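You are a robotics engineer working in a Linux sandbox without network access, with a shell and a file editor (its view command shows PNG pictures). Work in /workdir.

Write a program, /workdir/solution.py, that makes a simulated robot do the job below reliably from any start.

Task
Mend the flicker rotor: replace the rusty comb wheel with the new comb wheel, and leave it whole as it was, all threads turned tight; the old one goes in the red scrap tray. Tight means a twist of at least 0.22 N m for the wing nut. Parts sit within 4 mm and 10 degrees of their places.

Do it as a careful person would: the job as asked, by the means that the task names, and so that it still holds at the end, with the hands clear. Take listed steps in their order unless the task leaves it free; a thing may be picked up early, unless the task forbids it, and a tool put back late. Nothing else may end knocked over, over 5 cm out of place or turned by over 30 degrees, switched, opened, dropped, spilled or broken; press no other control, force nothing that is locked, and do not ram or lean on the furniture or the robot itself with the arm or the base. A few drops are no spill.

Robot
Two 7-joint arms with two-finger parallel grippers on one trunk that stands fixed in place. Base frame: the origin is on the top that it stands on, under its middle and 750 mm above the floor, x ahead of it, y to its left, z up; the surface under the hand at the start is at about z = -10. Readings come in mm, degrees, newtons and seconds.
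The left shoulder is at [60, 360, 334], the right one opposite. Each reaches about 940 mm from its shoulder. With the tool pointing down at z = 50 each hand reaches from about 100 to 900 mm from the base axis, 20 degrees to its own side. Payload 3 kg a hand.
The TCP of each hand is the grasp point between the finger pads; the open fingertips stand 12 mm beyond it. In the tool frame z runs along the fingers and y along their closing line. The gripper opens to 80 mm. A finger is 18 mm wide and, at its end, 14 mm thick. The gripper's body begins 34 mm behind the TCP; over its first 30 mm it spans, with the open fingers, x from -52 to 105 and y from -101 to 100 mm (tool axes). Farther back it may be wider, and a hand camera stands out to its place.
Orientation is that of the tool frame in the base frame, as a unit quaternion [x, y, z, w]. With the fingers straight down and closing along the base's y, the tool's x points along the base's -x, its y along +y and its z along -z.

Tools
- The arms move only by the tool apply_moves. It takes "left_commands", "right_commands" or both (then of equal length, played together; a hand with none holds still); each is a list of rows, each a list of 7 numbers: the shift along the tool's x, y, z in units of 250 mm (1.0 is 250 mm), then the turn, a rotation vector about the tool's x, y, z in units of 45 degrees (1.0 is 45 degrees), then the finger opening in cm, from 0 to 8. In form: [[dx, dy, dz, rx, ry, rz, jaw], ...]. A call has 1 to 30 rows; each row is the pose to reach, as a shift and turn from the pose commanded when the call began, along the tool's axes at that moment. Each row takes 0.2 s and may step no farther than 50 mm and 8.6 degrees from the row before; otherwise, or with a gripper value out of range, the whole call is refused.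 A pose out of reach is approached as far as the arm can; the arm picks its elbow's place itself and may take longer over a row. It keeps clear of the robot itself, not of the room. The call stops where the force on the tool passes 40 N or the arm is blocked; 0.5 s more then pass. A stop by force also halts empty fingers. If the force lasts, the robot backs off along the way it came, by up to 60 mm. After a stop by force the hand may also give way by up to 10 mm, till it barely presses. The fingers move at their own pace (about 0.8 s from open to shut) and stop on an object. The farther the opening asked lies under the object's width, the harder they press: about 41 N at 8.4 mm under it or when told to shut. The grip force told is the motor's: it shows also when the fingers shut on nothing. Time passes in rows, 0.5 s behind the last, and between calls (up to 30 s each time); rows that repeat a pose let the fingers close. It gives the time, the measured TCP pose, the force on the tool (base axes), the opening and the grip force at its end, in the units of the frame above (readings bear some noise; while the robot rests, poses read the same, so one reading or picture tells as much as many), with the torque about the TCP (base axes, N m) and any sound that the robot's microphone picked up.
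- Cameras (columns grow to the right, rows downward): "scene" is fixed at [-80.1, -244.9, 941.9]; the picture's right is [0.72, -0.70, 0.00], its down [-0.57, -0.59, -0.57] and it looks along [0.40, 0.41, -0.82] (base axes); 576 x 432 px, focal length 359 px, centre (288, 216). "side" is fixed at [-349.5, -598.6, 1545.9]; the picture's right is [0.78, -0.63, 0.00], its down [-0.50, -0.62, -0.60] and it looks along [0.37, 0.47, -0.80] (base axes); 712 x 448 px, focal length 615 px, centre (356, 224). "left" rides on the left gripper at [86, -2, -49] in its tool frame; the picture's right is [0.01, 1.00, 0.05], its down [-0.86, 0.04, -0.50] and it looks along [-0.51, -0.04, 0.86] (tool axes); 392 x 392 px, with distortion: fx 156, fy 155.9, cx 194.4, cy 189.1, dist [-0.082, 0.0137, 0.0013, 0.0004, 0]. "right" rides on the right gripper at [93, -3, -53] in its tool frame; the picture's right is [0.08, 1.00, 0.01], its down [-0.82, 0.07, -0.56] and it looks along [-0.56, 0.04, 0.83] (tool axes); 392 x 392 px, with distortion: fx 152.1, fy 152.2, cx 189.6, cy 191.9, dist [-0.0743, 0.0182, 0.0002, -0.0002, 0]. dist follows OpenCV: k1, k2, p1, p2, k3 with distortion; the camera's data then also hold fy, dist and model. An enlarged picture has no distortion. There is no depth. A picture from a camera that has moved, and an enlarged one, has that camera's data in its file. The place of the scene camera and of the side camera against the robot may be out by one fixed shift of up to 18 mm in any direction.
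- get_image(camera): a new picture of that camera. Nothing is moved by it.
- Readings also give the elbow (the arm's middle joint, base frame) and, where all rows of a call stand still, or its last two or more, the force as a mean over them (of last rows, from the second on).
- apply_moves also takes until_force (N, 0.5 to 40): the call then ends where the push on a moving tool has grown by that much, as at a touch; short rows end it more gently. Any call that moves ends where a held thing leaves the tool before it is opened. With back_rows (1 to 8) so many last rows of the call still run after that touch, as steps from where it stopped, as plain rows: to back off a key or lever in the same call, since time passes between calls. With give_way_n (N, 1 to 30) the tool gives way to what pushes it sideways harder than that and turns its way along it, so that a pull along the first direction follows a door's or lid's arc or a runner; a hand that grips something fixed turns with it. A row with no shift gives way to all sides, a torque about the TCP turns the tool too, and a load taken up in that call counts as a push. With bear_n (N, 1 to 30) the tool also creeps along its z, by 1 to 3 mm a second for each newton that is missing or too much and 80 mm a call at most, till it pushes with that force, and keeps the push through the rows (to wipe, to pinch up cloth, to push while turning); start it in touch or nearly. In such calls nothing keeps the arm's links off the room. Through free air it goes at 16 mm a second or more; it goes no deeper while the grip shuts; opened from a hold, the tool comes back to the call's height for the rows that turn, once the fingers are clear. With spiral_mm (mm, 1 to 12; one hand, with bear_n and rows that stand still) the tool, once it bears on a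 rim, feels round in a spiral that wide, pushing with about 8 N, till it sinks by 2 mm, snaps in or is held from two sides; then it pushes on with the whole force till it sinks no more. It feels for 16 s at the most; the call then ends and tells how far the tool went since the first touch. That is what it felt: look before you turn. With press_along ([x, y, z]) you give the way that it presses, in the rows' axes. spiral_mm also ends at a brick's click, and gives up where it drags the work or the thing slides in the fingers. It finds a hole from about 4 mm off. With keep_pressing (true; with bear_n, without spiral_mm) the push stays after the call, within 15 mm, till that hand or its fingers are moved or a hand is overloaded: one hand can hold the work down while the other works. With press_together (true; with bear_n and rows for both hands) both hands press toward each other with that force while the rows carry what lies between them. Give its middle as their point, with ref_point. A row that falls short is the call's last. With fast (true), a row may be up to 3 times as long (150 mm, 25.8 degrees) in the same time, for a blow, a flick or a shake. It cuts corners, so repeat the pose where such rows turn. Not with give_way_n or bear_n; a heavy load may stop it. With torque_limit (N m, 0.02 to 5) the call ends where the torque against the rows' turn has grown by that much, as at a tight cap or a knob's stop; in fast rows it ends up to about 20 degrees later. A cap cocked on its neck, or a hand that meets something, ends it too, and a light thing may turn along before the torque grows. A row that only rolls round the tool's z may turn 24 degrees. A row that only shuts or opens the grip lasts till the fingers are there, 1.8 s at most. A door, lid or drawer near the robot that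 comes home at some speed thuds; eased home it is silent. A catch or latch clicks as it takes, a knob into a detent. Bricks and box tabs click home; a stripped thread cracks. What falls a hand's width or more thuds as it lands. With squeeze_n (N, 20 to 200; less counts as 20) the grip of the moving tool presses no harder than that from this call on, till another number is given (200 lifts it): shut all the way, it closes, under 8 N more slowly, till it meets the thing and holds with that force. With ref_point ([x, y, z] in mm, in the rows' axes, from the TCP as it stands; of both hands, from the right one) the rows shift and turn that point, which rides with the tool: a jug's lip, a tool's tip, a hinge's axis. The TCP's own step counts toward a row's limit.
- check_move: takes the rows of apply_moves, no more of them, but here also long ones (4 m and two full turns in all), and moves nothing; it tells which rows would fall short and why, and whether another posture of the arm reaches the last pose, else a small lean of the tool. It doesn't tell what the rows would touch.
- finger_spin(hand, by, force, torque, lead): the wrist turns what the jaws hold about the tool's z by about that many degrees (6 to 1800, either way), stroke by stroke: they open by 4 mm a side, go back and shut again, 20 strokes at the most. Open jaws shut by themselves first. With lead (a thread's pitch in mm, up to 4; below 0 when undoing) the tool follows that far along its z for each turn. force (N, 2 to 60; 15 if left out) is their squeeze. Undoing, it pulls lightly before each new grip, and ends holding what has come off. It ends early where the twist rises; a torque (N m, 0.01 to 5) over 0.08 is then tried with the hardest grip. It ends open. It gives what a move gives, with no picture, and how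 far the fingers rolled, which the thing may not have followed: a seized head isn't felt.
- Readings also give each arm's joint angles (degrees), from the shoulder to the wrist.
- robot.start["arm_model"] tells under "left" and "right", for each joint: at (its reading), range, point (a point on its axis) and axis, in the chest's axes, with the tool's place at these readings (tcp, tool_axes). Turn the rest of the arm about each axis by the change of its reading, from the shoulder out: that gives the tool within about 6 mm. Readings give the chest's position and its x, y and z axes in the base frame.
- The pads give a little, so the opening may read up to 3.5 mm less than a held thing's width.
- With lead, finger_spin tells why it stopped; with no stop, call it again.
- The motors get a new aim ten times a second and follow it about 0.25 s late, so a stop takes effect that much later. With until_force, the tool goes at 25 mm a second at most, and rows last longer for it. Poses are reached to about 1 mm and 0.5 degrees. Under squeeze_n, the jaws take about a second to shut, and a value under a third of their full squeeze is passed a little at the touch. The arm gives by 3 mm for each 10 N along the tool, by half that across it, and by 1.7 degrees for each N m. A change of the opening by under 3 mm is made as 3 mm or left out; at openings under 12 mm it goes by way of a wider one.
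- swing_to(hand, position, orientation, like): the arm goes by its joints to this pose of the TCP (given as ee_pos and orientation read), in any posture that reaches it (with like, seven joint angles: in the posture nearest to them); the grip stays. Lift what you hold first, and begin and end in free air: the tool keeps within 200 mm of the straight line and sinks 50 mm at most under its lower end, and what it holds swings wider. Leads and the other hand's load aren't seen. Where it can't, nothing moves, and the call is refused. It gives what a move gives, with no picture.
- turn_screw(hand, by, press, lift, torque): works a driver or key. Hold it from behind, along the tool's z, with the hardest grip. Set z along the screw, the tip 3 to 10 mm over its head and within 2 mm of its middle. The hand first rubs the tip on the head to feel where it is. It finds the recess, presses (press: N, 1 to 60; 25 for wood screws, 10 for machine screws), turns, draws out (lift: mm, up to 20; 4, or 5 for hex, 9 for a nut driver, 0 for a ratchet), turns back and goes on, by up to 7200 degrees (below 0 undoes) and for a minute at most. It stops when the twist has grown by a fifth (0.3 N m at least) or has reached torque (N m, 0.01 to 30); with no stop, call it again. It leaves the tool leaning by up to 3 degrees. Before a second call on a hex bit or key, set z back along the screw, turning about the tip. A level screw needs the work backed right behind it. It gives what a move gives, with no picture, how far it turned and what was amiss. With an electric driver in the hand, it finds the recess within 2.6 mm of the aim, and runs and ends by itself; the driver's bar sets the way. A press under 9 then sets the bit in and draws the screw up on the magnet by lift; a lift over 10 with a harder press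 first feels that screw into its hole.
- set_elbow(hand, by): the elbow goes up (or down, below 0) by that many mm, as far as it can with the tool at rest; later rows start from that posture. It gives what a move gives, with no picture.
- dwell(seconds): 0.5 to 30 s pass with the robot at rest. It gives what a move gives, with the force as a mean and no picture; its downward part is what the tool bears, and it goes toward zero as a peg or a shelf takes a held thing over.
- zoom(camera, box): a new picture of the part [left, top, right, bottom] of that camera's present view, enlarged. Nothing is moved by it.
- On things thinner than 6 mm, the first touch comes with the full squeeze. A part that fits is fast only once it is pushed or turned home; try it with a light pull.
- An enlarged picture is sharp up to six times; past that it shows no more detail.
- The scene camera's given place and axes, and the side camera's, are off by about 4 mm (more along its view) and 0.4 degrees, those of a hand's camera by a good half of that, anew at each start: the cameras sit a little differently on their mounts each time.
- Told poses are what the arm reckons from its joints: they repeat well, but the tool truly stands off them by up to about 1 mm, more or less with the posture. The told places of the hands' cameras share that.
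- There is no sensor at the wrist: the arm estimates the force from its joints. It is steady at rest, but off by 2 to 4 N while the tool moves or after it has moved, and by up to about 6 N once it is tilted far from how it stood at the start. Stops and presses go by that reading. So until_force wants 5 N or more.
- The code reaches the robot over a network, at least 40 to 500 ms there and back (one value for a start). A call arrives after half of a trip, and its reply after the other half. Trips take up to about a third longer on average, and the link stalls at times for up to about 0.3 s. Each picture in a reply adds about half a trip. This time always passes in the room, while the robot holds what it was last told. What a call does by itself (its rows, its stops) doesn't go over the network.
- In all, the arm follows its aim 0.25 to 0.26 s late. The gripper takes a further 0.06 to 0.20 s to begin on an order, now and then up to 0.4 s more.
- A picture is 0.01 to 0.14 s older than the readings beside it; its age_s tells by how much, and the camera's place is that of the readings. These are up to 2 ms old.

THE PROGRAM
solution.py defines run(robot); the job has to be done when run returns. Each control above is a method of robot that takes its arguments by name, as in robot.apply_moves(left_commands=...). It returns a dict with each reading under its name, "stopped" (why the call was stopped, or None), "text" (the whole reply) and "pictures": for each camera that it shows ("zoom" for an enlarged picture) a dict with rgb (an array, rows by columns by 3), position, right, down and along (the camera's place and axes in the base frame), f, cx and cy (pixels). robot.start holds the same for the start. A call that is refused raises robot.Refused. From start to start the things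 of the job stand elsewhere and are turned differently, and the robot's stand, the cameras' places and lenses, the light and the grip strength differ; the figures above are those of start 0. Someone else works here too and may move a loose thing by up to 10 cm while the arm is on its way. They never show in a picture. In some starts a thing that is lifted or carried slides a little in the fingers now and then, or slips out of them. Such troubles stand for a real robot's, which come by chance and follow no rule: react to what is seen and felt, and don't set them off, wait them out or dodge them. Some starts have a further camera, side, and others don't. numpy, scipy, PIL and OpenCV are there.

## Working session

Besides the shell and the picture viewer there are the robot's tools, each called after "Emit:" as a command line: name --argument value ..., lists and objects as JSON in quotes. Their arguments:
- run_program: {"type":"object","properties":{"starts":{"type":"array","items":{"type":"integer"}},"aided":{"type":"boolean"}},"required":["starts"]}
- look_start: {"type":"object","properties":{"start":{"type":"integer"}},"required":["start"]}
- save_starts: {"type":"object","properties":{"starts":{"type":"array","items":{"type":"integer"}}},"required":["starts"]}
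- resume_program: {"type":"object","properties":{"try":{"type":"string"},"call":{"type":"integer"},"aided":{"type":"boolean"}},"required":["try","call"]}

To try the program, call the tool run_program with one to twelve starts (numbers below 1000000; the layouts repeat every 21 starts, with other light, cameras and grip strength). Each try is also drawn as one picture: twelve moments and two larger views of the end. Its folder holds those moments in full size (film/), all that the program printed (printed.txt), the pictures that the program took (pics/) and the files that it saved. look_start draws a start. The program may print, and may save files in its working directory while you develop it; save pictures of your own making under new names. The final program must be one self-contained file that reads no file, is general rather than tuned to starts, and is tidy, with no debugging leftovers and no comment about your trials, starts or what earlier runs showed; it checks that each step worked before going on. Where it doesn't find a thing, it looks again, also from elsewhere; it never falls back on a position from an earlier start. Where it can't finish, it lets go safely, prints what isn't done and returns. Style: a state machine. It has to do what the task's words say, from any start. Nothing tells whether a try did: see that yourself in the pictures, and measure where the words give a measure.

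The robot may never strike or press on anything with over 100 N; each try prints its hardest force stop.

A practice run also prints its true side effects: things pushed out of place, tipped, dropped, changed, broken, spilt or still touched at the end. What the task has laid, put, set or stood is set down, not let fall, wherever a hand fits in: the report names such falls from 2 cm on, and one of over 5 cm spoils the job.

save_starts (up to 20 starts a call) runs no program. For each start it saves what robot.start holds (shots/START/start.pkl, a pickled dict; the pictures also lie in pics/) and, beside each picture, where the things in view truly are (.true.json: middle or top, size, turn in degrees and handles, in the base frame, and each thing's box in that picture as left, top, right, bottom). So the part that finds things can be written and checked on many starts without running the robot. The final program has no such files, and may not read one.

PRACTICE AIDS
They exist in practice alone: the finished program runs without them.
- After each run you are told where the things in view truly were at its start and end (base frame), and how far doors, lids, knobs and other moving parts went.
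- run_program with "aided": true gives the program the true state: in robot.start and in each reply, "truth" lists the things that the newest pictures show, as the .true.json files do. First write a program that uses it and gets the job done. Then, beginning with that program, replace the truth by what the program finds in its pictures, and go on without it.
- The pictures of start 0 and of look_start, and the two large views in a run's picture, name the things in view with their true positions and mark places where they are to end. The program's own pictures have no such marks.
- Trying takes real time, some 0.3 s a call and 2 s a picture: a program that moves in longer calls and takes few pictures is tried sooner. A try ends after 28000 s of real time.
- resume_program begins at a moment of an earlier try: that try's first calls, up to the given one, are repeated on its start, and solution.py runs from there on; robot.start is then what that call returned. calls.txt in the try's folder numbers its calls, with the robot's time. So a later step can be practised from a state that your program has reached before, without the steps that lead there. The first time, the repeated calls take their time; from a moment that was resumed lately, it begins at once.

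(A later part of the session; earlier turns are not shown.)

View /workdir/dev/m.png

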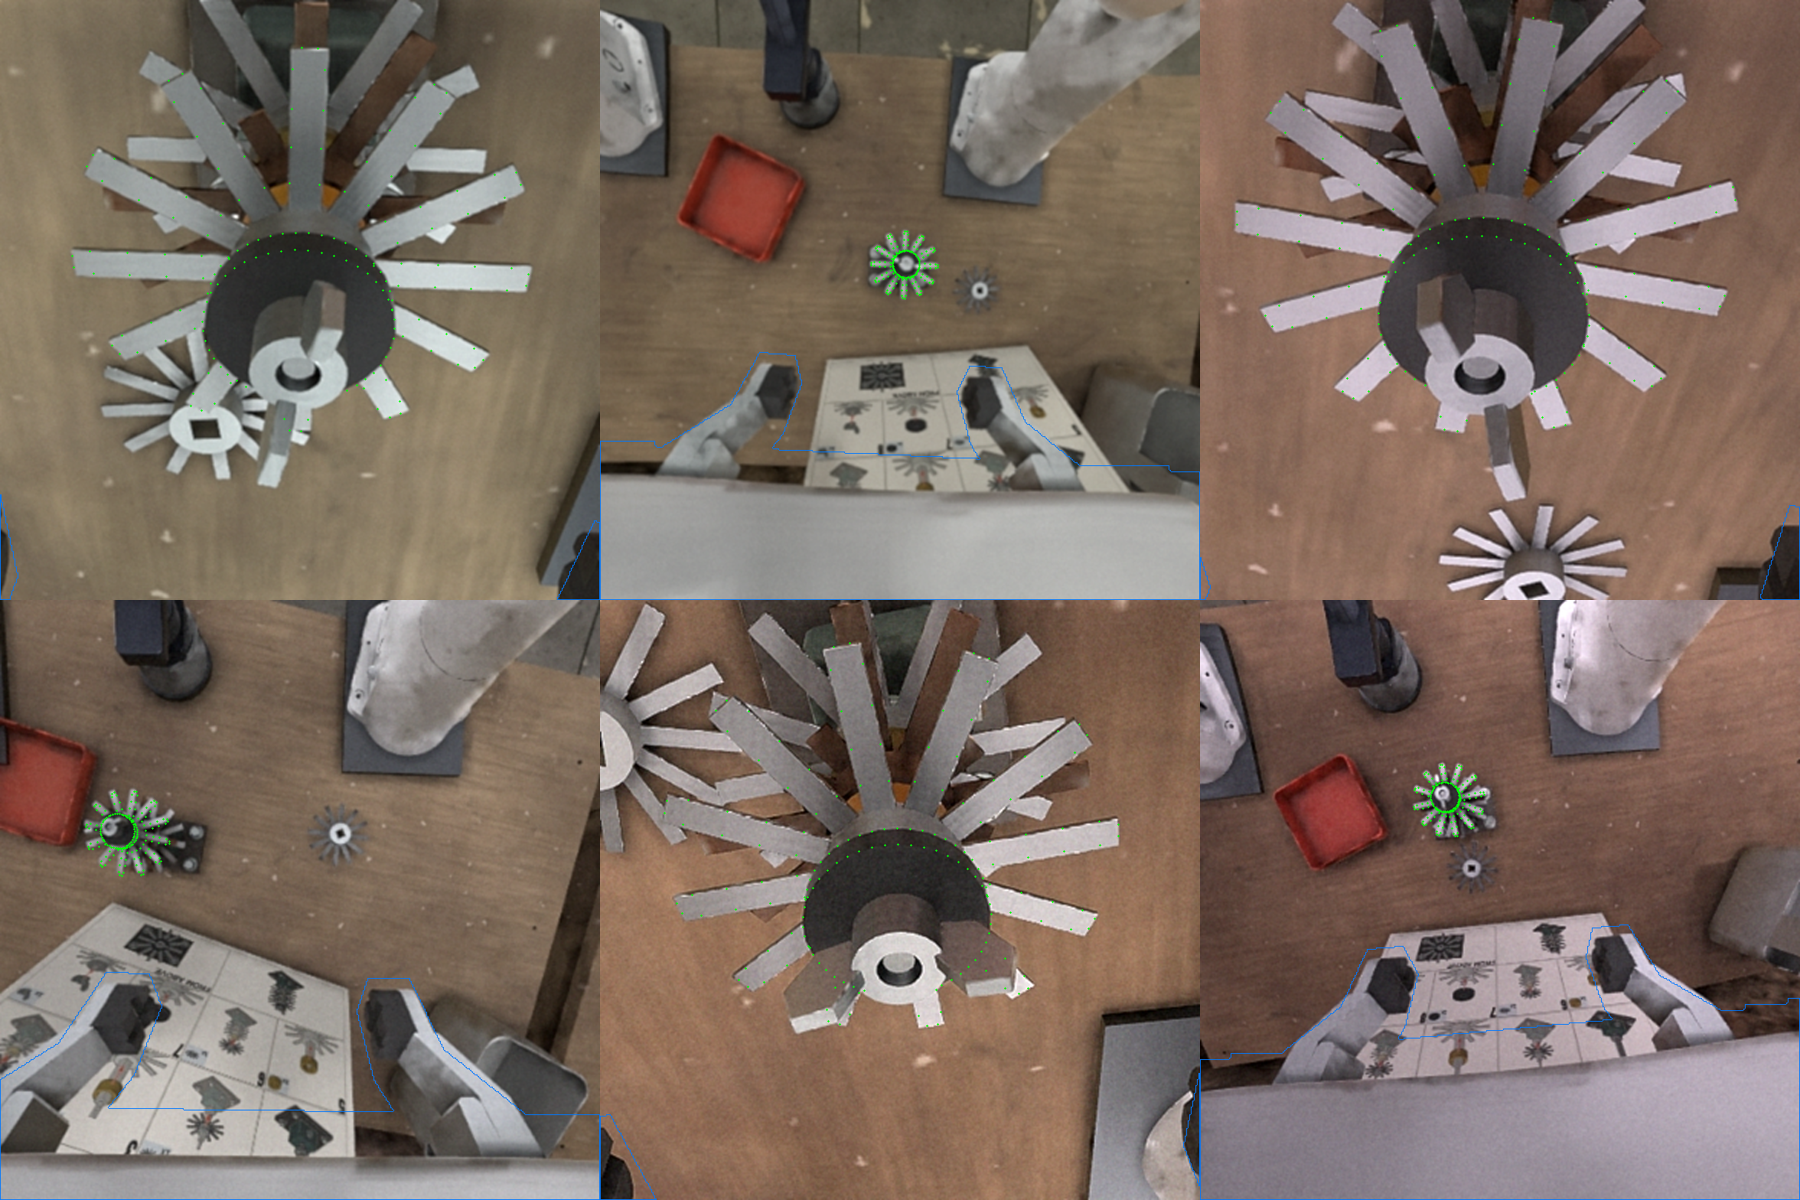

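```bash
cd /workdir && ls -la . dev dev/src runs && cat dev/src/*.py
```

```text
.:
total 36
drwxr-xr-x  7 agent agent 4096 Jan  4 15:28 .
drwxr-xr-x 22 root  root  4096 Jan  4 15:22 ..
drwxr-xr-x  3 agent agent 4096 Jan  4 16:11 dev
drwxr-xr-x  2 agent agent 4096 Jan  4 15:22 pics
drwxr-xr-x 18 agent agent 4096 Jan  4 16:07 runs
drwxr-xr-x 42 agent agent 4096 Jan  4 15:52 shots
-rw-r--r--  1 agent agent 6084 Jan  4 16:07 solution.py
drwxr-xr-x  3 agent agent 4096 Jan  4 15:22 start0

dev:
total 2644
drwxr-xr-x 3 agent agent    4096 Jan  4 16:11 .
drwxr-xr-x 7 agent agent    4096 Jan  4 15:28 ..
-rw-r--r-- 1 agent agent    1491 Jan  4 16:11 ba.pkl
-rw-r--r-- 1 agent agent    4668 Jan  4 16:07 base.py
-rw-r--r-- 1 agent agent    1600 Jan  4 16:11 lib.py
-rw-r--r-- 1 agent agent 2665761 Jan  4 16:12 m.png
-rw-r--r-- 1 agent agent     631 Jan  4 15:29 mont.py
drwxr-xr-x 2 agent agent    4096 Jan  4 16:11 src
-rw-r--r-- 1 agent agent    1610 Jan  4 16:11 t1.py
-rw-r--r-- 1 agent agent    1238 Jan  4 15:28 truth.py

dev/src:
total 28
drwxr-xr-x 2 agent agent  4096 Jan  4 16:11 .
drwxr-xr-x 3 agent agent  4096 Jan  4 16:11 ..
-rw-r--r-- 1 agent agent  2073 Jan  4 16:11 00_head.py
-rw-r--r-- 1 agent agent  3169 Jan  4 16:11 10_shapes.py
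-rw-r--r-- 1 agent agent 10801 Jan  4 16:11 20_vision.py

runs:
total 72
drwxr-xr-x 18 agent agent 4096 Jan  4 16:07 .
drwxr-xr-x  7 agent agent 4096 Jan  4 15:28 ..
drwxr-xr-x  4 agent agent 4096 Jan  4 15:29 002_start1
drwxr-xr-x  4 agent agent 4096 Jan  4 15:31 003_start1
drwxr-xr-x  4 agent agent 4096 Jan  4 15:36 004_start1
drwxr-xr-x  4 agent agent 4096 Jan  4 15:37 005_start1
drwxr-xr-x  4 agent agent 4096 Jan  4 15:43 006_start1
drwxr-xr-x  4 agent agent 4096 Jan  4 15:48 007_start1
drwxr-xr-x  4 agent agent 4096 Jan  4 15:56 009_start2
drwxr-xr-x  4 agent agent 4096 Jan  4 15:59 010_start0
drwxr-xr-x  4 agent agent 4096 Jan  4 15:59 010_start10
drwxr-xr-x  4 agent agent 4096 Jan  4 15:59 010_start15
drwxr-xr-x  4 agent agent 4096 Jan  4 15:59 010_start17
drwxr-xr-x  4 agent agent 4096 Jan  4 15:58 010_start3
drwxr-xr-x  4 agent agent 4096 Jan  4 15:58 010_start4
drwxr-xr-x  4 agent agent 4096 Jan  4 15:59 010_start7
drwxr-xr-x  4 agent agent 4096 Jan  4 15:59 010_start8
drwxr-xr-x  4 agent agent 4096 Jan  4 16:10 011_start1
"""Mends the flicker rotor: swaps the rusty comb wheel for the new one.

The right arm does the work and finds everything with its own camera, by fitting
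edge models of the parts to the pictures. The job is a state machine (class Mend).
Units are mm, degrees, N and N m; places are in the robot's base frame.
"""
from dataclasses import dataclass, field, replace

import cv2
import numpy as np
from scipy import ndimage
from scipy.spatial.transform import Rotation

UP = np.array([0.0, 0.0, 1.0])


def turn(axis, degrees):
    """The matrix of a turn about the axis 'x', 'y' or 'z'."""
    return Rotation.from_euler(axis, degrees, degrees=True).as_matrix()


def twist(vector):
    """The matrix of a rotation vector given in degrees."""
    return Rotation.from_rotvec(vector, degrees=True).as_matrix()


def wrap(angle, period=360.0):
    return (angle + period / 2) % period - period / 2


def bearing(vector):
    return float(np.degrees(np.arctan2(vector[1], vector[0])))


def apart(a, b):
    """The level distance between two places."""
    return float(np.hypot(a[0] - b[0], a[1] - b[1]))


def at_height(place, z):
    return np.array([place[0], place[1], z], float)


def box_corners(x, y, z):
    return np.array([[a, b, c] for a in x for b in y for c in z], float)


@dataclass(frozen=True)
class Pose:
    """Where a part is: the middle of its foot, its axes, and its size against its model."""
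    pos: np.ndarray
    rot: np.ndarray
    scale: float = 1.0

    def apply(self, points):
        return self.pos + self.scale * np.asarray(points, float) @ self.rot.T

    def local(self, points):
        return (points - self.pos) @ self.rot / self.scale

    def moved(self, step):
        """The pose after a step of x, y, z, turns about x, y, z, and percent of size."""
        return Pose(self.pos + step[:3], twist(step[3:6]) @ self.rot, self.scale + step[6] / 100)

    @property
    def yaw(self):
        return bearing(self.rot[:, 0])

    @property
    def tilt(self):
        return float(np.degrees(np.arccos(np.clip(self.rot[2, 2], -1, 1))))


# ---------------------------------------------------------------- models of the parts
# Proportions for a comb wheel 96 mm across; the true size is measured on the rotor.

def circle(radius, z, count):
    """Edge points of a level circle, as rows of place and direction."""
    a = (np.arange(count) + 0.5) * 2 * np.pi / count
    return np.stack([radius * np.cos(a), radius * np.sin(a), z + 0 * a, -np.sin(a), np.cos(a), 0 * a], 1)


def polyline(corners, gap):
    """Edge points along a chain of straight edges."""
    corners, rows = np.array(corners, float), []
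    for a, b in zip(corners, corners[1:]):
        length = np.linalg.norm(b - a)
        count = max(2, round(length / gap))
        rows += [[*(a + (b - a) * (k + 0.5) / count), *((b - a) / length)] for k in range(count)]
    return np.array(rows)


def all_round(edges, count):
    turns = [turn('z', 360 * k / count) for k in range(count)]
    return np.vstack([np.hstack([edges[:, :3] @ t.T, edges[:, 3:] @ t.T]) for t in turns])


def square(half, z):
    return all_round(polyline([[half, 1 - half, z], [half, half - 1, z]], 1.7), 4)


@dataclass(frozen=True, eq=False)
class Shape:
    """A part's sharp edges, and its solid drums (radius, foot, top), which may hide them."""
    edges: np.ndarray
    drums: tuple

    def raised(self, z):
        return Shape(self.edges + [0, 0, z, 0, 0, 0], tuple((r, a + z, b + z) for r, a, b in self.drums))

    def __add__(self, other):
        return Shape(np.vstack([self.edges, other.edges]), self.drums + other.drums)

    def seen_from(self, eye):
        """The edges and outlines that show to an eye, all in the shape's own axes."""
        rows = [self.edges]
        for radius, foot, top in self.drums:
            away = np.hypot(eye[0], eye[1])
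            if away > 2 * radius and top - foot > 8:
                for a in np.arctan2(eye[1], eye[0]) + np.array([-1, 1]) * np.arccos(radius / away):
                    x, y = radius * np.cos(a), radius * np.sin(a)
                    rows.append(polyline([[x, y, foot], [x, y, top]], 4))
        edges = np.vstack(rows)
        ray = eye - edges[:, :3]
        ray /= np.linalg.norm(ray, axis=1, keepdims=True)
        probes = edges[:, None, :3] + ray[:, None] * np.arange(1, 60, 1.5)[:, None]
        reach, height = np.hypot(probes[..., 0], probes[..., 1]), probes[..., 2]
        hidden = np.zeros(len(edges), bool)
        for radius, foot, top in self.drums:
            hidden |= ((reach < radius - 0.15) & (height > foot) & (height < top - 0.1)).any(1)
        return edges[~hidden]


TINE_R, TINE_HALF, TINE_H = 48.0, 2.9, 1.5
HUB_R, HUB_H, BORE_HALF = 15.3, 15.3, 6.0
SPACER_R, SPACER_H = 13.9, 11.7
DISC_R, DISC_H = 18.2, 5.8
BOSS_R, BOSS_H = 8.6, 12.5

TINES = all_round(polyline([[17, -TINE_HALF, TINE_H], [TINE_R, -TINE_HALF, TINE_H],
                            [TINE_R, TINE_HALF, TINE_H], [17, TINE_HALF, TINE_H]], 7), 12)
WHEEL = Shape(np.vstack([TINES, circle(HUB_R, HUB_H, 40), square(BORE_HALF, HUB_H)]), ((HUB_R, 0, HUB_H),))
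DISC = Shape(np.vstack([circle(DISC_R, DISC_H, 48), circle(DISC_R, 0, 48), circle(4.0, DISC_H, 12)]),
             ((DISC_R, 0, DISC_H),))


# ---------------------------------------------------------------- seeing

class View:
    """A picture of the hand camera, with the tool's pose and the picture's edge directions."""

    def __init__(self, picture, tool, jaw, mount):
        self.rgb = picture['rgb'].astype(np.float32)
        self.size = np.array(self.rgb.shape[1::-1])
        self.focal = np.array([picture['f'], picture.get('fy') or picture['f']])
        self.centre = np.array([picture['cx'], picture['cy']]) - 0.5
        self.dist = picture.get('dist')
        self.tool = tool
        self.told_eye = np.array(picture['position'], float)
        self.told_axes = np.array([picture['right'], picture['down'], picture['along']], float).T
        self.set_mount(mount)

        smooth = cv2.GaussianBlur(np.sqrt(self.rgb + 8) * 20, (0, 0), 1.0)
        gx, gy = cv2.Sobel(smooth, -1, 1, 0) / 8, cv2.Sobel(smooth, -1, 0, 1) / 8
        xx, yy, xy = (gx * gx).mean(2), (gy * gy).mean(2), (gx * gy).mean(2)
        self.noise = max(0.5, 2.0 * float(np.sqrt(np.percentile(xx + yy, 35))))
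        self.tensor = np.dstack([xx, yy, xy])
        self.field = np.dstack([xx - yy, 2 * xy]) / (xx + yy + self.noise ** 2)[..., None]
        self.open = self._beside_hand(jaw)
        self.field[~self.open] = 0

    def set_mount(self, mount):
        """Corrects the camera's told place by a shift and a turn in the tool's axes."""
        self.eye = self.told_eye + self.tool.rot @ mount[:3]
        self.axes = twist(self.tool.rot @ mount[3:]) @ self.told_axes

    def _beside_hand(self, jaw):
        """The pixels that the hand's own fingers and body leave open."""
        blocks = [box_corners((-30, 30), (-45, 45), (-60, -33))]
        for side in (-1, 1):
            tip = box_corners((-10, 10), (side * (jaw / 2 - 0.5), side * (jaw / 2 + 15)), (-12, 13))
            root = box_corners((-12, 12), (side * (jaw / 2 + 10), side * (jaw / 2 + 32)), (-34,))
            blocks += [tip, np.vstack([tip[tip[:, 2] < 0], root])]
        mask = np.ones(self.rgb.shape[:2], np.uint8)
        for block in blocks:
            pixels = np.clip(self.project(self.tool.apply(block)), -20000, 20000)
            cv2.fillConvexPoly(mask, cv2.convexHull(pixels.astype(np.int32)), 0)
        rows, columns = np.mgrid[0:self.size[1]:4, 0:self.size[0]:4]
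        rays = self.rays(np.stack([columns.ravel(), rows.ravel()], 1)) @ self.tool.rot
        eye = self.tool.local(self.eye)
        under_body = rays[:, 2] * (eye[0] - 28) > -rays[:, 0] * (-32 - eye[2])
        under_body = cv2.resize(under_body.reshape(rows.shape).astype(np.uint8), tuple(self.size))
        return (mask & under_body).astype(bool)

    def project(self, points):
        local = (np.asarray(points, float) - self.eye) @ self.axes
        flat = local[..., :2] / np.maximum(local[..., 2:], 1.0)
        if self.dist is not None:
            k1, k2, p1, p2, k3 = self.dist
            x, y = flat[..., 0], flat[..., 1]
            r2 = np.minimum(x * x + y * y, 4.0)
            gain = 1 + r2 * (k1 + r2 * (k2 + r2 * k3))
            flat = np.stack([x * gain + 2 * p1 * x * y + p2 * (r2 + 2 * x * x),
                             y * gain + 2 * p2 * x * y + p1 * (r2 + 2 * y * y)], -1)
        return self.centre + self.focal * flat

    def rays(self, pixels):
        flat = (np.atleast_2d(pixels) - self.centre) / self.focal
        if self.dist is not None:
            flat = cv2.undistortPoints(flat[:, None], np.eye(3), np.array(self.dist, float))[:, 0]
        return np.column_stack([flat, np.ones(len(flat))]) @ self.axes.T

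    def on_level(self, pixels, z):
        """Where the pixels' rays meet the height z."""
        rays = self.rays(pixels)
        return self.eye + rays * (z - self.eye[2]) / np.minimum(rays[:, 2:], -0.05)

    def shows(self, pixels):
        inside = ((pixels > 2) & (pixels < self.size - 3)).all(-1)
        index = np.where(inside[..., None], pixels + 0.5, 0).astype(int)
        return inside & self.open[index[..., 1], index[..., 0]]

    @staticmethod
    def sample(layer, pixels):
        grid = pixels.astype(np.float32).reshape(len(pixels), -1, 2)
        values = cv2.remap(layer, grid, None, cv2.INTER_LINEAR, borderMode=cv2.BORDER_REPLICATE)
        return values.reshape(*pixels.shape[:-1], -1)

    def colour(self, points):
        """The median colour at those of the points that show, or None."""
        pixels = self.project(points)
        pixels = pixels[self.shows(pixels)]
        return np.median(self.sample(self.rgb, pixels), 0) if len(pixels) > 3 else None

    def outline(self, shape, pose):
        """The shape's unhidden edge points, their pixels, and their normals in the picture."""
        edges = shape.seen_from(pose.local(self.eye))
        pixels = self.project(pose.apply(edges[:, :3]))
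        along = self.project(pose.apply(edges[:, :3] + 0.1 * edges[:, 3:])) - pixels
        along /= np.linalg.norm(along, axis=1, keepdims=True) + 1e-9
        return edges[:, :3], pixels, along[:, ::-1] * [1, -1]

    def score(self, shape, pose):
        """How well the picture's edges agree with the shape at this pose: 0 by chance, 1 at best."""
        _, pixels, normals = self.outline(shape, pose)
        shown = self.shows(pixels)
        if shown.sum() < 8:
            return 0.0
        agree = (self.sample(self.field, pixels[shown]) * doubled(normals[shown])).sum()
        return float(agree / max(shown.sum(), 0.7 * len(shown)))

    def match(self, shape, pose, reach):
        """Pairs the shape's edge points with edges of the picture at most `reach` pixels off."""
        points, pixels, normals = self.outline(shape, pose)
        shown = self.shows(pixels + reach * normals) & self.shows(pixels - reach * normals)
        points, pixels, normals = points[shown], pixels[shown], normals[shown]
        if not len(points):
            return points, pixels, normals, np.zeros(0)
        steps = np.arange(-reach, reach + 0.1, 0.25)
        xx, yy, xy = self.sample(self.tensor, pixels[:, None] + normals[:, None] * steps[:, None]).transpose(2, 0, 1)
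        cos, sin = doubled(normals).T[..., None]
        strength = ndimage.gaussian_filter1d(np.sqrt(np.maximum(0, (xx - yy) * cos + 2 * xy * sin)), 2, axis=1)
        peak = np.zeros(strength.shape, bool)
        peak[:, 1:-1] = (strength[:, 1:-1] >= strength[:, :-2]) & (strength[:, 1:-1] > strength[:, 2:])
        merit = peak * strength / (strength + 3 * self.noise) * np.exp(-0.7 * (steps / reach) ** 2)
        best = merit.argmax(1)
        found = (peak * strength)[np.arange(len(best)), best]
        return points, pixels + normals * steps[best, None], normals, found ** 2 / (found ** 2 + 2 * self.noise ** 2)

    def search(self, shape, guesses, radius, count=4):
        """The best poses for the shape: one of the guesses, shifted on the level by up to `radius`."""
        start, tile = guesses[0].pos, 64
        rim = self.project(start + circle(radius, 0, 24)[:, :3])
        low, high = np.maximum(rim.min(0), 0).astype(int), np.minimum(rim.max(0) + 1, self.size).astype(int)
        pad = int(self.size.max())
        layer = cv2.copyMakeBorder(cv2.GaussianBlur(self.field, (0, 0), 1.0), pad, pad, pad, pad, cv2.BORDER_CONSTANT)
        found = []
        for top in range(low[1], high[1], tile):
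            for left in range(low[0], high[0], tile):
                corner = np.array([left, top])
                span = np.minimum(tile, high - corner)
                middle = corner + span // 2
                anchor = self.on_level(middle, start[2])[0]
                if apart(anchor, self.eye) > 4 * (self.eye[2] - start[2]):
                    continue
                for guess in guesses:
                    _, pixels, normals = self.outline(shape, replace(guess, pos=anchor))
                    offsets = np.rint(pixels - self.project(anchor)).astype(int)
                    near = (np.abs(offsets) < pad).all(1)
                    if near.sum() < 8:
                        continue
                    offsets, first, last = offsets[near], offsets[near].min(0), offsets[near].max(0)
                    stamp = np.zeros((*(last - first + 1)[::-1], 2), np.float32)
                    np.add.at(stamp, tuple((offsets - first).T[::-1]), doubled(normals[near]) / len(near))
                    a, b = pad + corner + first, pad + corner + span + last
                    _, merit, _, where = cv2.minMaxLoc(cv2.matchTemplate(layer[a[1]:b[1], a[0]:b[0]], stamp, cv2.TM_CCORR))
                    found.append((merit, replace(guess, pos=self.on_level(corner + where, start[2])[0])))
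        best = []
        for _, pose in sorted(found, key=lambda item: -item[0]):
            if apart(pose.pos, start) <= 1.5 * radius and all(apart(pose.pos, p.pos) > min(12, radius / 3) for p in best):
                best.append(pose)
                if len(best) == count:
                    break
        return best


def doubled(normals):
    """Unit vectors at twice the normals' angle, so that an edge's two senses are the same."""
    return np.stack([normals[:, 0] ** 2 - normals[:, 1] ** 2, 2 * normals[:, 0] * normals[:, 1]], 1)


def fit(views, shape, pose, slack, mount=None, reaches=(5, 4, 3, 2.5, 2, 2)):
    """Fits the shape's pose to the views' edges.

    slack tells how far each of x, y, z, the three turns and the size (percent) may be off;
    0 keeps it fixed. If a mount is given, that correction of the camera is fitted too, in place.
    """
    slack = np.array([*slack, *([0] * 6 if mount is None else [3, 3, 3, 0.3, 0.3, 0.3])], float)
    free, state = np.flatnonzero(slack), np.zeros(13)
    if mount is not None:
        state[7:] = mount

    def posed(values):
        if mount is not None:
            for view in views:
                view.set_mount(values[7:])
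        return pose.moved(values)

    def misses(values, pairs):
        now = posed(values)
        return np.concatenate([((view.project(now.apply(points)) - pixels) * normals).sum(1)
                               for view, (points, pixels, normals, _) in zip(views, pairs)])

    for reach in reaches:
        now = posed(state)
        pairs = [view.match(shape, now, reach) for view in views]
        trust = np.concatenate([pair[3] for pair in pairs])
        miss = misses(state, pairs)
        slope = np.stack([(misses(state + 0.01 * np.eye(13)[k], pairs) - miss) / 0.01 for k in free], 1)
        prior, step = 1 / slack[free] ** 2, np.zeros(len(free))
        for _ in range(4):
            weight = trust / (1 + ((miss + slope @ step) / (0.35 * reach)) ** 2)
            step = -np.linalg.solve(slope.T * weight @ slope + np.diag(prior), slope.T @ (weight * miss) + prior * state[free])
        state[free] += step
    if mount is not None:
        mount[:] = state[7:]
    return posed(state)
```

```bash
cd /workdir && cat dev/base.py dev/lib.py dev/t1.py dev/truth.py dev/mont.py
```

```text
import numpy as np, cv2, pickle
from scipy.spatial.transform import Rotation as Rot
from PIL import Image

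def down(yaw, tilt=0.0):
    """tool pointing down; yaw 0: tool x along -x"""
    return Rot.from_euler('z', yaw, degrees=True) * Rot.from_quat([0, 1, 0, 0]) * Rot.from_euler('y', tilt, degrees=True)

def project(p, P):
    P = np.atleast_2d(np.asarray(P, float)) - p['position']
    z = P @ p['along']; x = P @ p['right'] / z; y = P @ p['down'] / z
    if p.get('dist') is not None:
        k1, k2, p1, p2, k3 = p['dist']; r2 = x*x+y*y
        g = 1+k1*r2+k2*r2**2+k3*r2**3
        x, y = x*g+2*p1*x*y+p2*(r2+2*x*x), y*g+p1*(r2+2*y*y)+2*p2*x*y
    return np.stack([p['cx']+p['f']*x, p['cy']+p.get('fy', p['f'])*y], -1)

class Arm:
    last = None
    def __init__(s, robot, hand):
        s.robot, s.hand = robot, hand; Arm.last = robot.start; s.jaw = min(80, s.g('width')) if s.g('finger_force') < 5 else 0; s.cp = s.pos; mid = 110 if hand == 'right' else -110; s.cy = mid+(s.yaw-mid+180) % 360-180; s.ct = 0
    @property
    def pos(s): return np.array(s.g('ee_pos'), float)
    @property
    def rot(s): return Rot.from_quat(s.g('orientation'))
    @property
    def yaw(s):
        x = s.rot.apply([-1,0,0]); return np.degrees(np.arctan2(x[1], x[0]))
    def g(s,k): return Arm.last[s.hand+'_'+k]
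    def show(s, tag):
        r = Arm.last
        extra = [l for l in r['text'].split('\n') if not l.startswith(('left','right','chest','time_s','stops so'))]
        log(tag, '| t', r['time_s'], s.pos, 'yaw %.1f' % s.yaw, 'z', np.round(s.rot.apply([0,0,1])[:2]*57.3,2), 'F', s.g('ft_force'), 'T', s.g('ft_torque'), 'w', s.g('width'), s.g('finger_force'), 'j7', s.g('joint angles')[6], (r['stopped'] or '').split(';')[0][8:], [e for e in extra if e != r['stopped']] or '')
    def rows(s, rows, tag='', **kw):
        Arm.last = s.robot.apply_moves(**{s.hand+'_commands': s.fmt(rows)}, **kw)
        s.show(tag); return Arm.last
    def fmt(s, rows): return [[float(v) for v in [*(np.array(r[:3])/250), *(np.array(r[3:6])/45), r[6]/10]] for r in rows]
    def plan(s, p, yaw, tilt, step, n=None):
        R0 = down(s.cy, s.ct)
        pure = np.linalg.norm((p-s.cp)[:2]) < 1e-6 and tilt == s.ct == 0 and abs(p[2]-s.cp[2]) < 3
        n = n or int(max(1, np.ceil(np.linalg.norm(p-s.cp)/step), np.ceil(np.hypot(yaw-s.cy, tilt-s.ct)/(23 if pure else 8))))
        rows = []
        for k in range(1, n+1):
            t = k/n
            rv = [0,0,-(yaw-s.cy)*t] if tilt == s.ct == 0 else (R0.inv()*down(s.cy+(yaw-s.cy)*t, s.ct+(tilt-s.ct)*t)).as_rotvec(degrees=True)
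            rows.append([*R0.inv().apply((p-s.cp)*t), *rv, s.jaw])
        return rows
    def check(s, p, yaw, tilt=0):
        r = s.robot.check_move(**{s.hand+'_commands': s.fmt(s.plan(np.array(p, float), yaw, tilt, 0, n=4))})
        print('check', p, yaw, {k: v for k, v in r.items() if not k.startswith(('left_', 'right_', 'chest', 'truth'))})
    def go(s, p=None, yaw=None, tilt=None, jaw=None, step=45, hold=0, n=None, **kw):
        p = s.cp if p is None else np.array(p, float); yaw = s.cy if yaw is None else yaw; tilt = s.ct if tilt is None else tilt
        if jaw is not None: s.jaw = jaw
        rows = s.plan(p, yaw, tilt, step, n)
        rows += [rows[-1]]*hold
        r = s.rows(rows, 'go %s %.0f %s' % (np.round(p,1), yaw, kw or ''), **kw)
        if r['stopped'] or 'bear_n' in kw or np.linalg.norm(s.pos-p) > 4:
            if 'torque_limit' in kw and 'bear_n' not in kw: pass
            else: s.cp = s.pos
            if yaw != s.cy: s.cy = (s.cy+yaw)/2 + (s.yaw-(s.cy+yaw)/2+180) % 360 - 180
        else: s.cp, s.cy, s.ct = p.copy(), yaw, tilt
        return r
    def grip(s, jaw, **kw):
        s.jaw = jaw; return s.rows([[0,0,0,0,0,0,jaw]], 'grip %s' % jaw, **kw)
def save(name, p):
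    pickle.dump(p, open(name+'.pkl', 'wb')); Image.fromarray(p['rgb']).save(name+'.png')
def zoom_at(robot, cam, p, P, half_mm, name):
    uv = project(p, P)[0]; d = (np.asarray(P)-p['position'])@p['along']; h = half_mm*p['f']/d
    H, W = p['rgb'].shape[:2]
    box = [int(max(0, uv[0]-h)), int(max(0, uv[1]-h)), int(min(W, uv[0]+h)), int(min(H, uv[1]+h))]
    r = robot.zoom(camera=cam, box=box); z = r['pictures']['zoom']
    save(name, z); return z

def snap(robot, A, name, P=None, half=None):
    r = robot.get_image(camera=A.hand); p = r['pictures'][A.hand]; save(name, p)
    if P is not None: zoom_at(robot, A.hand, p, P, half, name+'z')
    return r
def tr(r, name):
    print('   truth', [(t['centre'], t['yaw'], t['tilt'], t['foot_top_z']) for t in r.get('truth', []) if t['name'] == name])
_LOG = open('log.txt', 'w')
def log(*a): print(*a, file=_LOG, flush=True)
import glob, pickle, sys, re, time
import numpy as np
np.set_printoptions(precision=2, suppress=True, linewidth=170)
exec(''.join(open(f).read() for f in sorted(glob.glob('/workdir/dev/src/*.py'))))
from mont import mont
def draw(v, items, k=2):
    im = cv2.resize(np.clip(v.rgb*min(2.0, 110/v.rgb.mean()),0,255).astype(np.uint8), None, fx=k, fy=k, interpolation=cv2.INTER_CUBIC)
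    m = cv2.resize(v.open.astype(np.uint8), None, fx=k, fy=k); cs,_ = cv2.findContours(1-m, cv2.RETR_LIST, cv2.CHAIN_APPROX_NONE); cv2.drawContours(im, cs, -1, (0,120,255), 1)
    for sh, po in items:
        for p in v.outline(sh, po)[1]: cv2.circle(im, tuple(np.rint(np.clip((p+.5)*k-.5,-999,9999)).astype(int)), 1, (0,255,0), -1)
    return im
def oldview(run, name, idx, mount=np.zeros(6)):
    """pictures of the exploring runs: tool pose from the printed line"""
    p = pickle.load(open(f'/workdir/runs/{run}/{name}.pkl','rb'))
    best=None
    for l in open(f'/workdir/runs/{run}/printed.txt'):
        m = re.search(r'\| t [\d.]+ \[(.*?)\] yaw (\S+) z \[(.*?)\].* w ([\d.]+)', l)
        if not m: continue
        pos = np.array(m.group(1).split(), float); z = np.array(m.group(3).split(), float)/57.3; z = np.array([*z, -np.sqrt(1-z@z)])
        a = np.radians(float(m.group(2))); x = -np.array([np.cos(a), np.sin(a), 0]); x[2] = -(x@z)/z[2]; x /= np.linalg.norm(x)
        tool = Pose(pos, np.stack([x, np.cross(z, x), z], 1))
        e = np.linalg.norm(tool.local(p['position'])-[90,0,-51])
        if best is None or e<best[0]: best=(e,tool,float(m.group(4)))
    return View(p, best[1], best[2], mount)
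from lib import *
TOP = Shape(TINES, WHEEL.drums) + Shape(DISC.edges[:96], DISC.drums+((BOSS_R,DISC_H,DISC_H+7.9),(BOSS_R,DISC_H+7,DISC_H+13))).raised(HUB_H)
ims=[]; res={}
for run in ['010_start0','010_start7','010_start10','010_start15','010_start17']:
    T = pickle.load(open(f'../runs/{run}/truth.pkl','rb')); w = max([t for t in T if t['name']=='comb wheel'], key=lambda t:t['centre'][2])
    t0=time.time()
    for n in ['s0z','s1z','s1']:
        v = oldview(run,n,0)
        for sh,z in ((TOP,107),(WHEEL,-5)):
            c = v.search(sh, [Pose(np.array([300,0,z]), turn('z',a)) for a in range(0,30,5)], 600, 3)
            c = [fit([v], sh, p, [9,9,0,0,0,9,3], reaches=(3,2,2)) for p in c]
            print('  ',n, z, [(round(v.score(sh,p),2), p.pos[:2].round().tolist()) for p in c], round(time.time()-t0,1))
    vs = [oldview(run,'r%dz'%k,0) for k in range(6)]
    g = Pose(np.array([*w['centre'][:2], w['foot_top_z'][0]]), turn('z', w['yaw']), w['size'][0]/96)
    print(run, 'truth', g.pos, g.yaw, round(g.scale,3))
    for v in vs:
        p = v.search(TOP,[g],12,1)[0]; p = fit([v],TOP,p,[9,9,9,0,0,5,0]); print('    ', p.pos-g.pos, round(v.score(TOP,p),2))
    mount=np.zeros(6); p = fit(vs,TOP,g,[9,9,9,0,0,5,4],mount,reaches=(16,14,12,10,8,6,5,4,3,3,2,2))
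    print('  BA', p.pos-g.pos, round(p.yaw,1), round(p.scale,3), mount, [round(v.score(TOP,p),2) for v in vs]); res[run]=(p,mount)
    ims += [draw(vs[1],[(TOP,p)]), draw(oldview(run,'s1',0,mount),[(TOP,p)])]
pickle.dump({k:(p.pos,p.rot,p.scale,m) for k,(p,m) in res.items()},open('ba.pkl','wb'))
mont(ims[:2]+ims[6:],cols=3,sz=600)
import json,glob,pickle
def things(i):
    seen={}
    for f in sorted(glob.glob(f'/workdir/shots/{i}/pics/*.true.json')):
        for t in json.load(open(f))['things']:
            k=json.dumps({a:b for a,b in t.items() if a!='box'})
            seen[k]=json.loads(k)
    return list(seen.values())
def start(i): return pickle.load(open(f'/workdir/shots/{i}/start.pkl','rb'))
def summary(i):
    T=things(i); o={}
    for t in T:
        n=t['name']
        if n=='comb wheel' and t['centre'][2]<25: n='new'
        o[n]=t
    return o
if __name__=='__main__':
    import sys
    for i in map(int,sys.argv[1:]):
        o=summary(i); s=start(i)
        g=lambda n,k='centre': [int(v) for v in o[n][k]] if n in o else None
        tz=o['new']['foot_top_z'][0] if 'new' in o else o['leaflet']['foot_top_z'][0]
        print(i,'side' in s['pictures'],'tz',tz,'D',o['comb wheel']['size'][0],'rusty',g('rusty comb wheel'),'yaw',o['comb wheel']['yaw'],'new',g('new'),'tray',g('red scrap tray inside','top'),'leaf',g('leaflet'),o['leaflet']['yaw'],'case',g('flicker case'), [n for n in o if n not in('comb wheel','new','rusty comb wheel','red scrap tray inside','red scrap tray','leaflet','flicker case','end disc','wing nut','brass spacer')])
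import sys
from PIL import Image, ImageDraw
def mont(files,out='/workdir/dev/m.png',cols=3,sz=588):
    n=len(files); rows=(n+cols-1)//cols
    W=Image.new('RGB',(sz*cols,sz*rows))
    for k,f in enumerate(files):
        im=Image.open(f).convert('RGB') if isinstance(f,str) else Image.fromarray(f)
        s=sz/max(im.size); im=im.resize((int(im.size[0]*s),int(im.size[1]*s)),Image.BICUBIC)
        if isinstance(f,str): ImageDraw.Draw(im).text((3,3),f[-40:],fill=(255,255,0))
        W.paste(im,(sz*(k%cols),sz*(k//cols)))
    W.save(out)
if __name__=='__main__':
    mont(sys.argv[3:],cols=int(sys.argv[1]),sz=int(sys.argv[2]))
```

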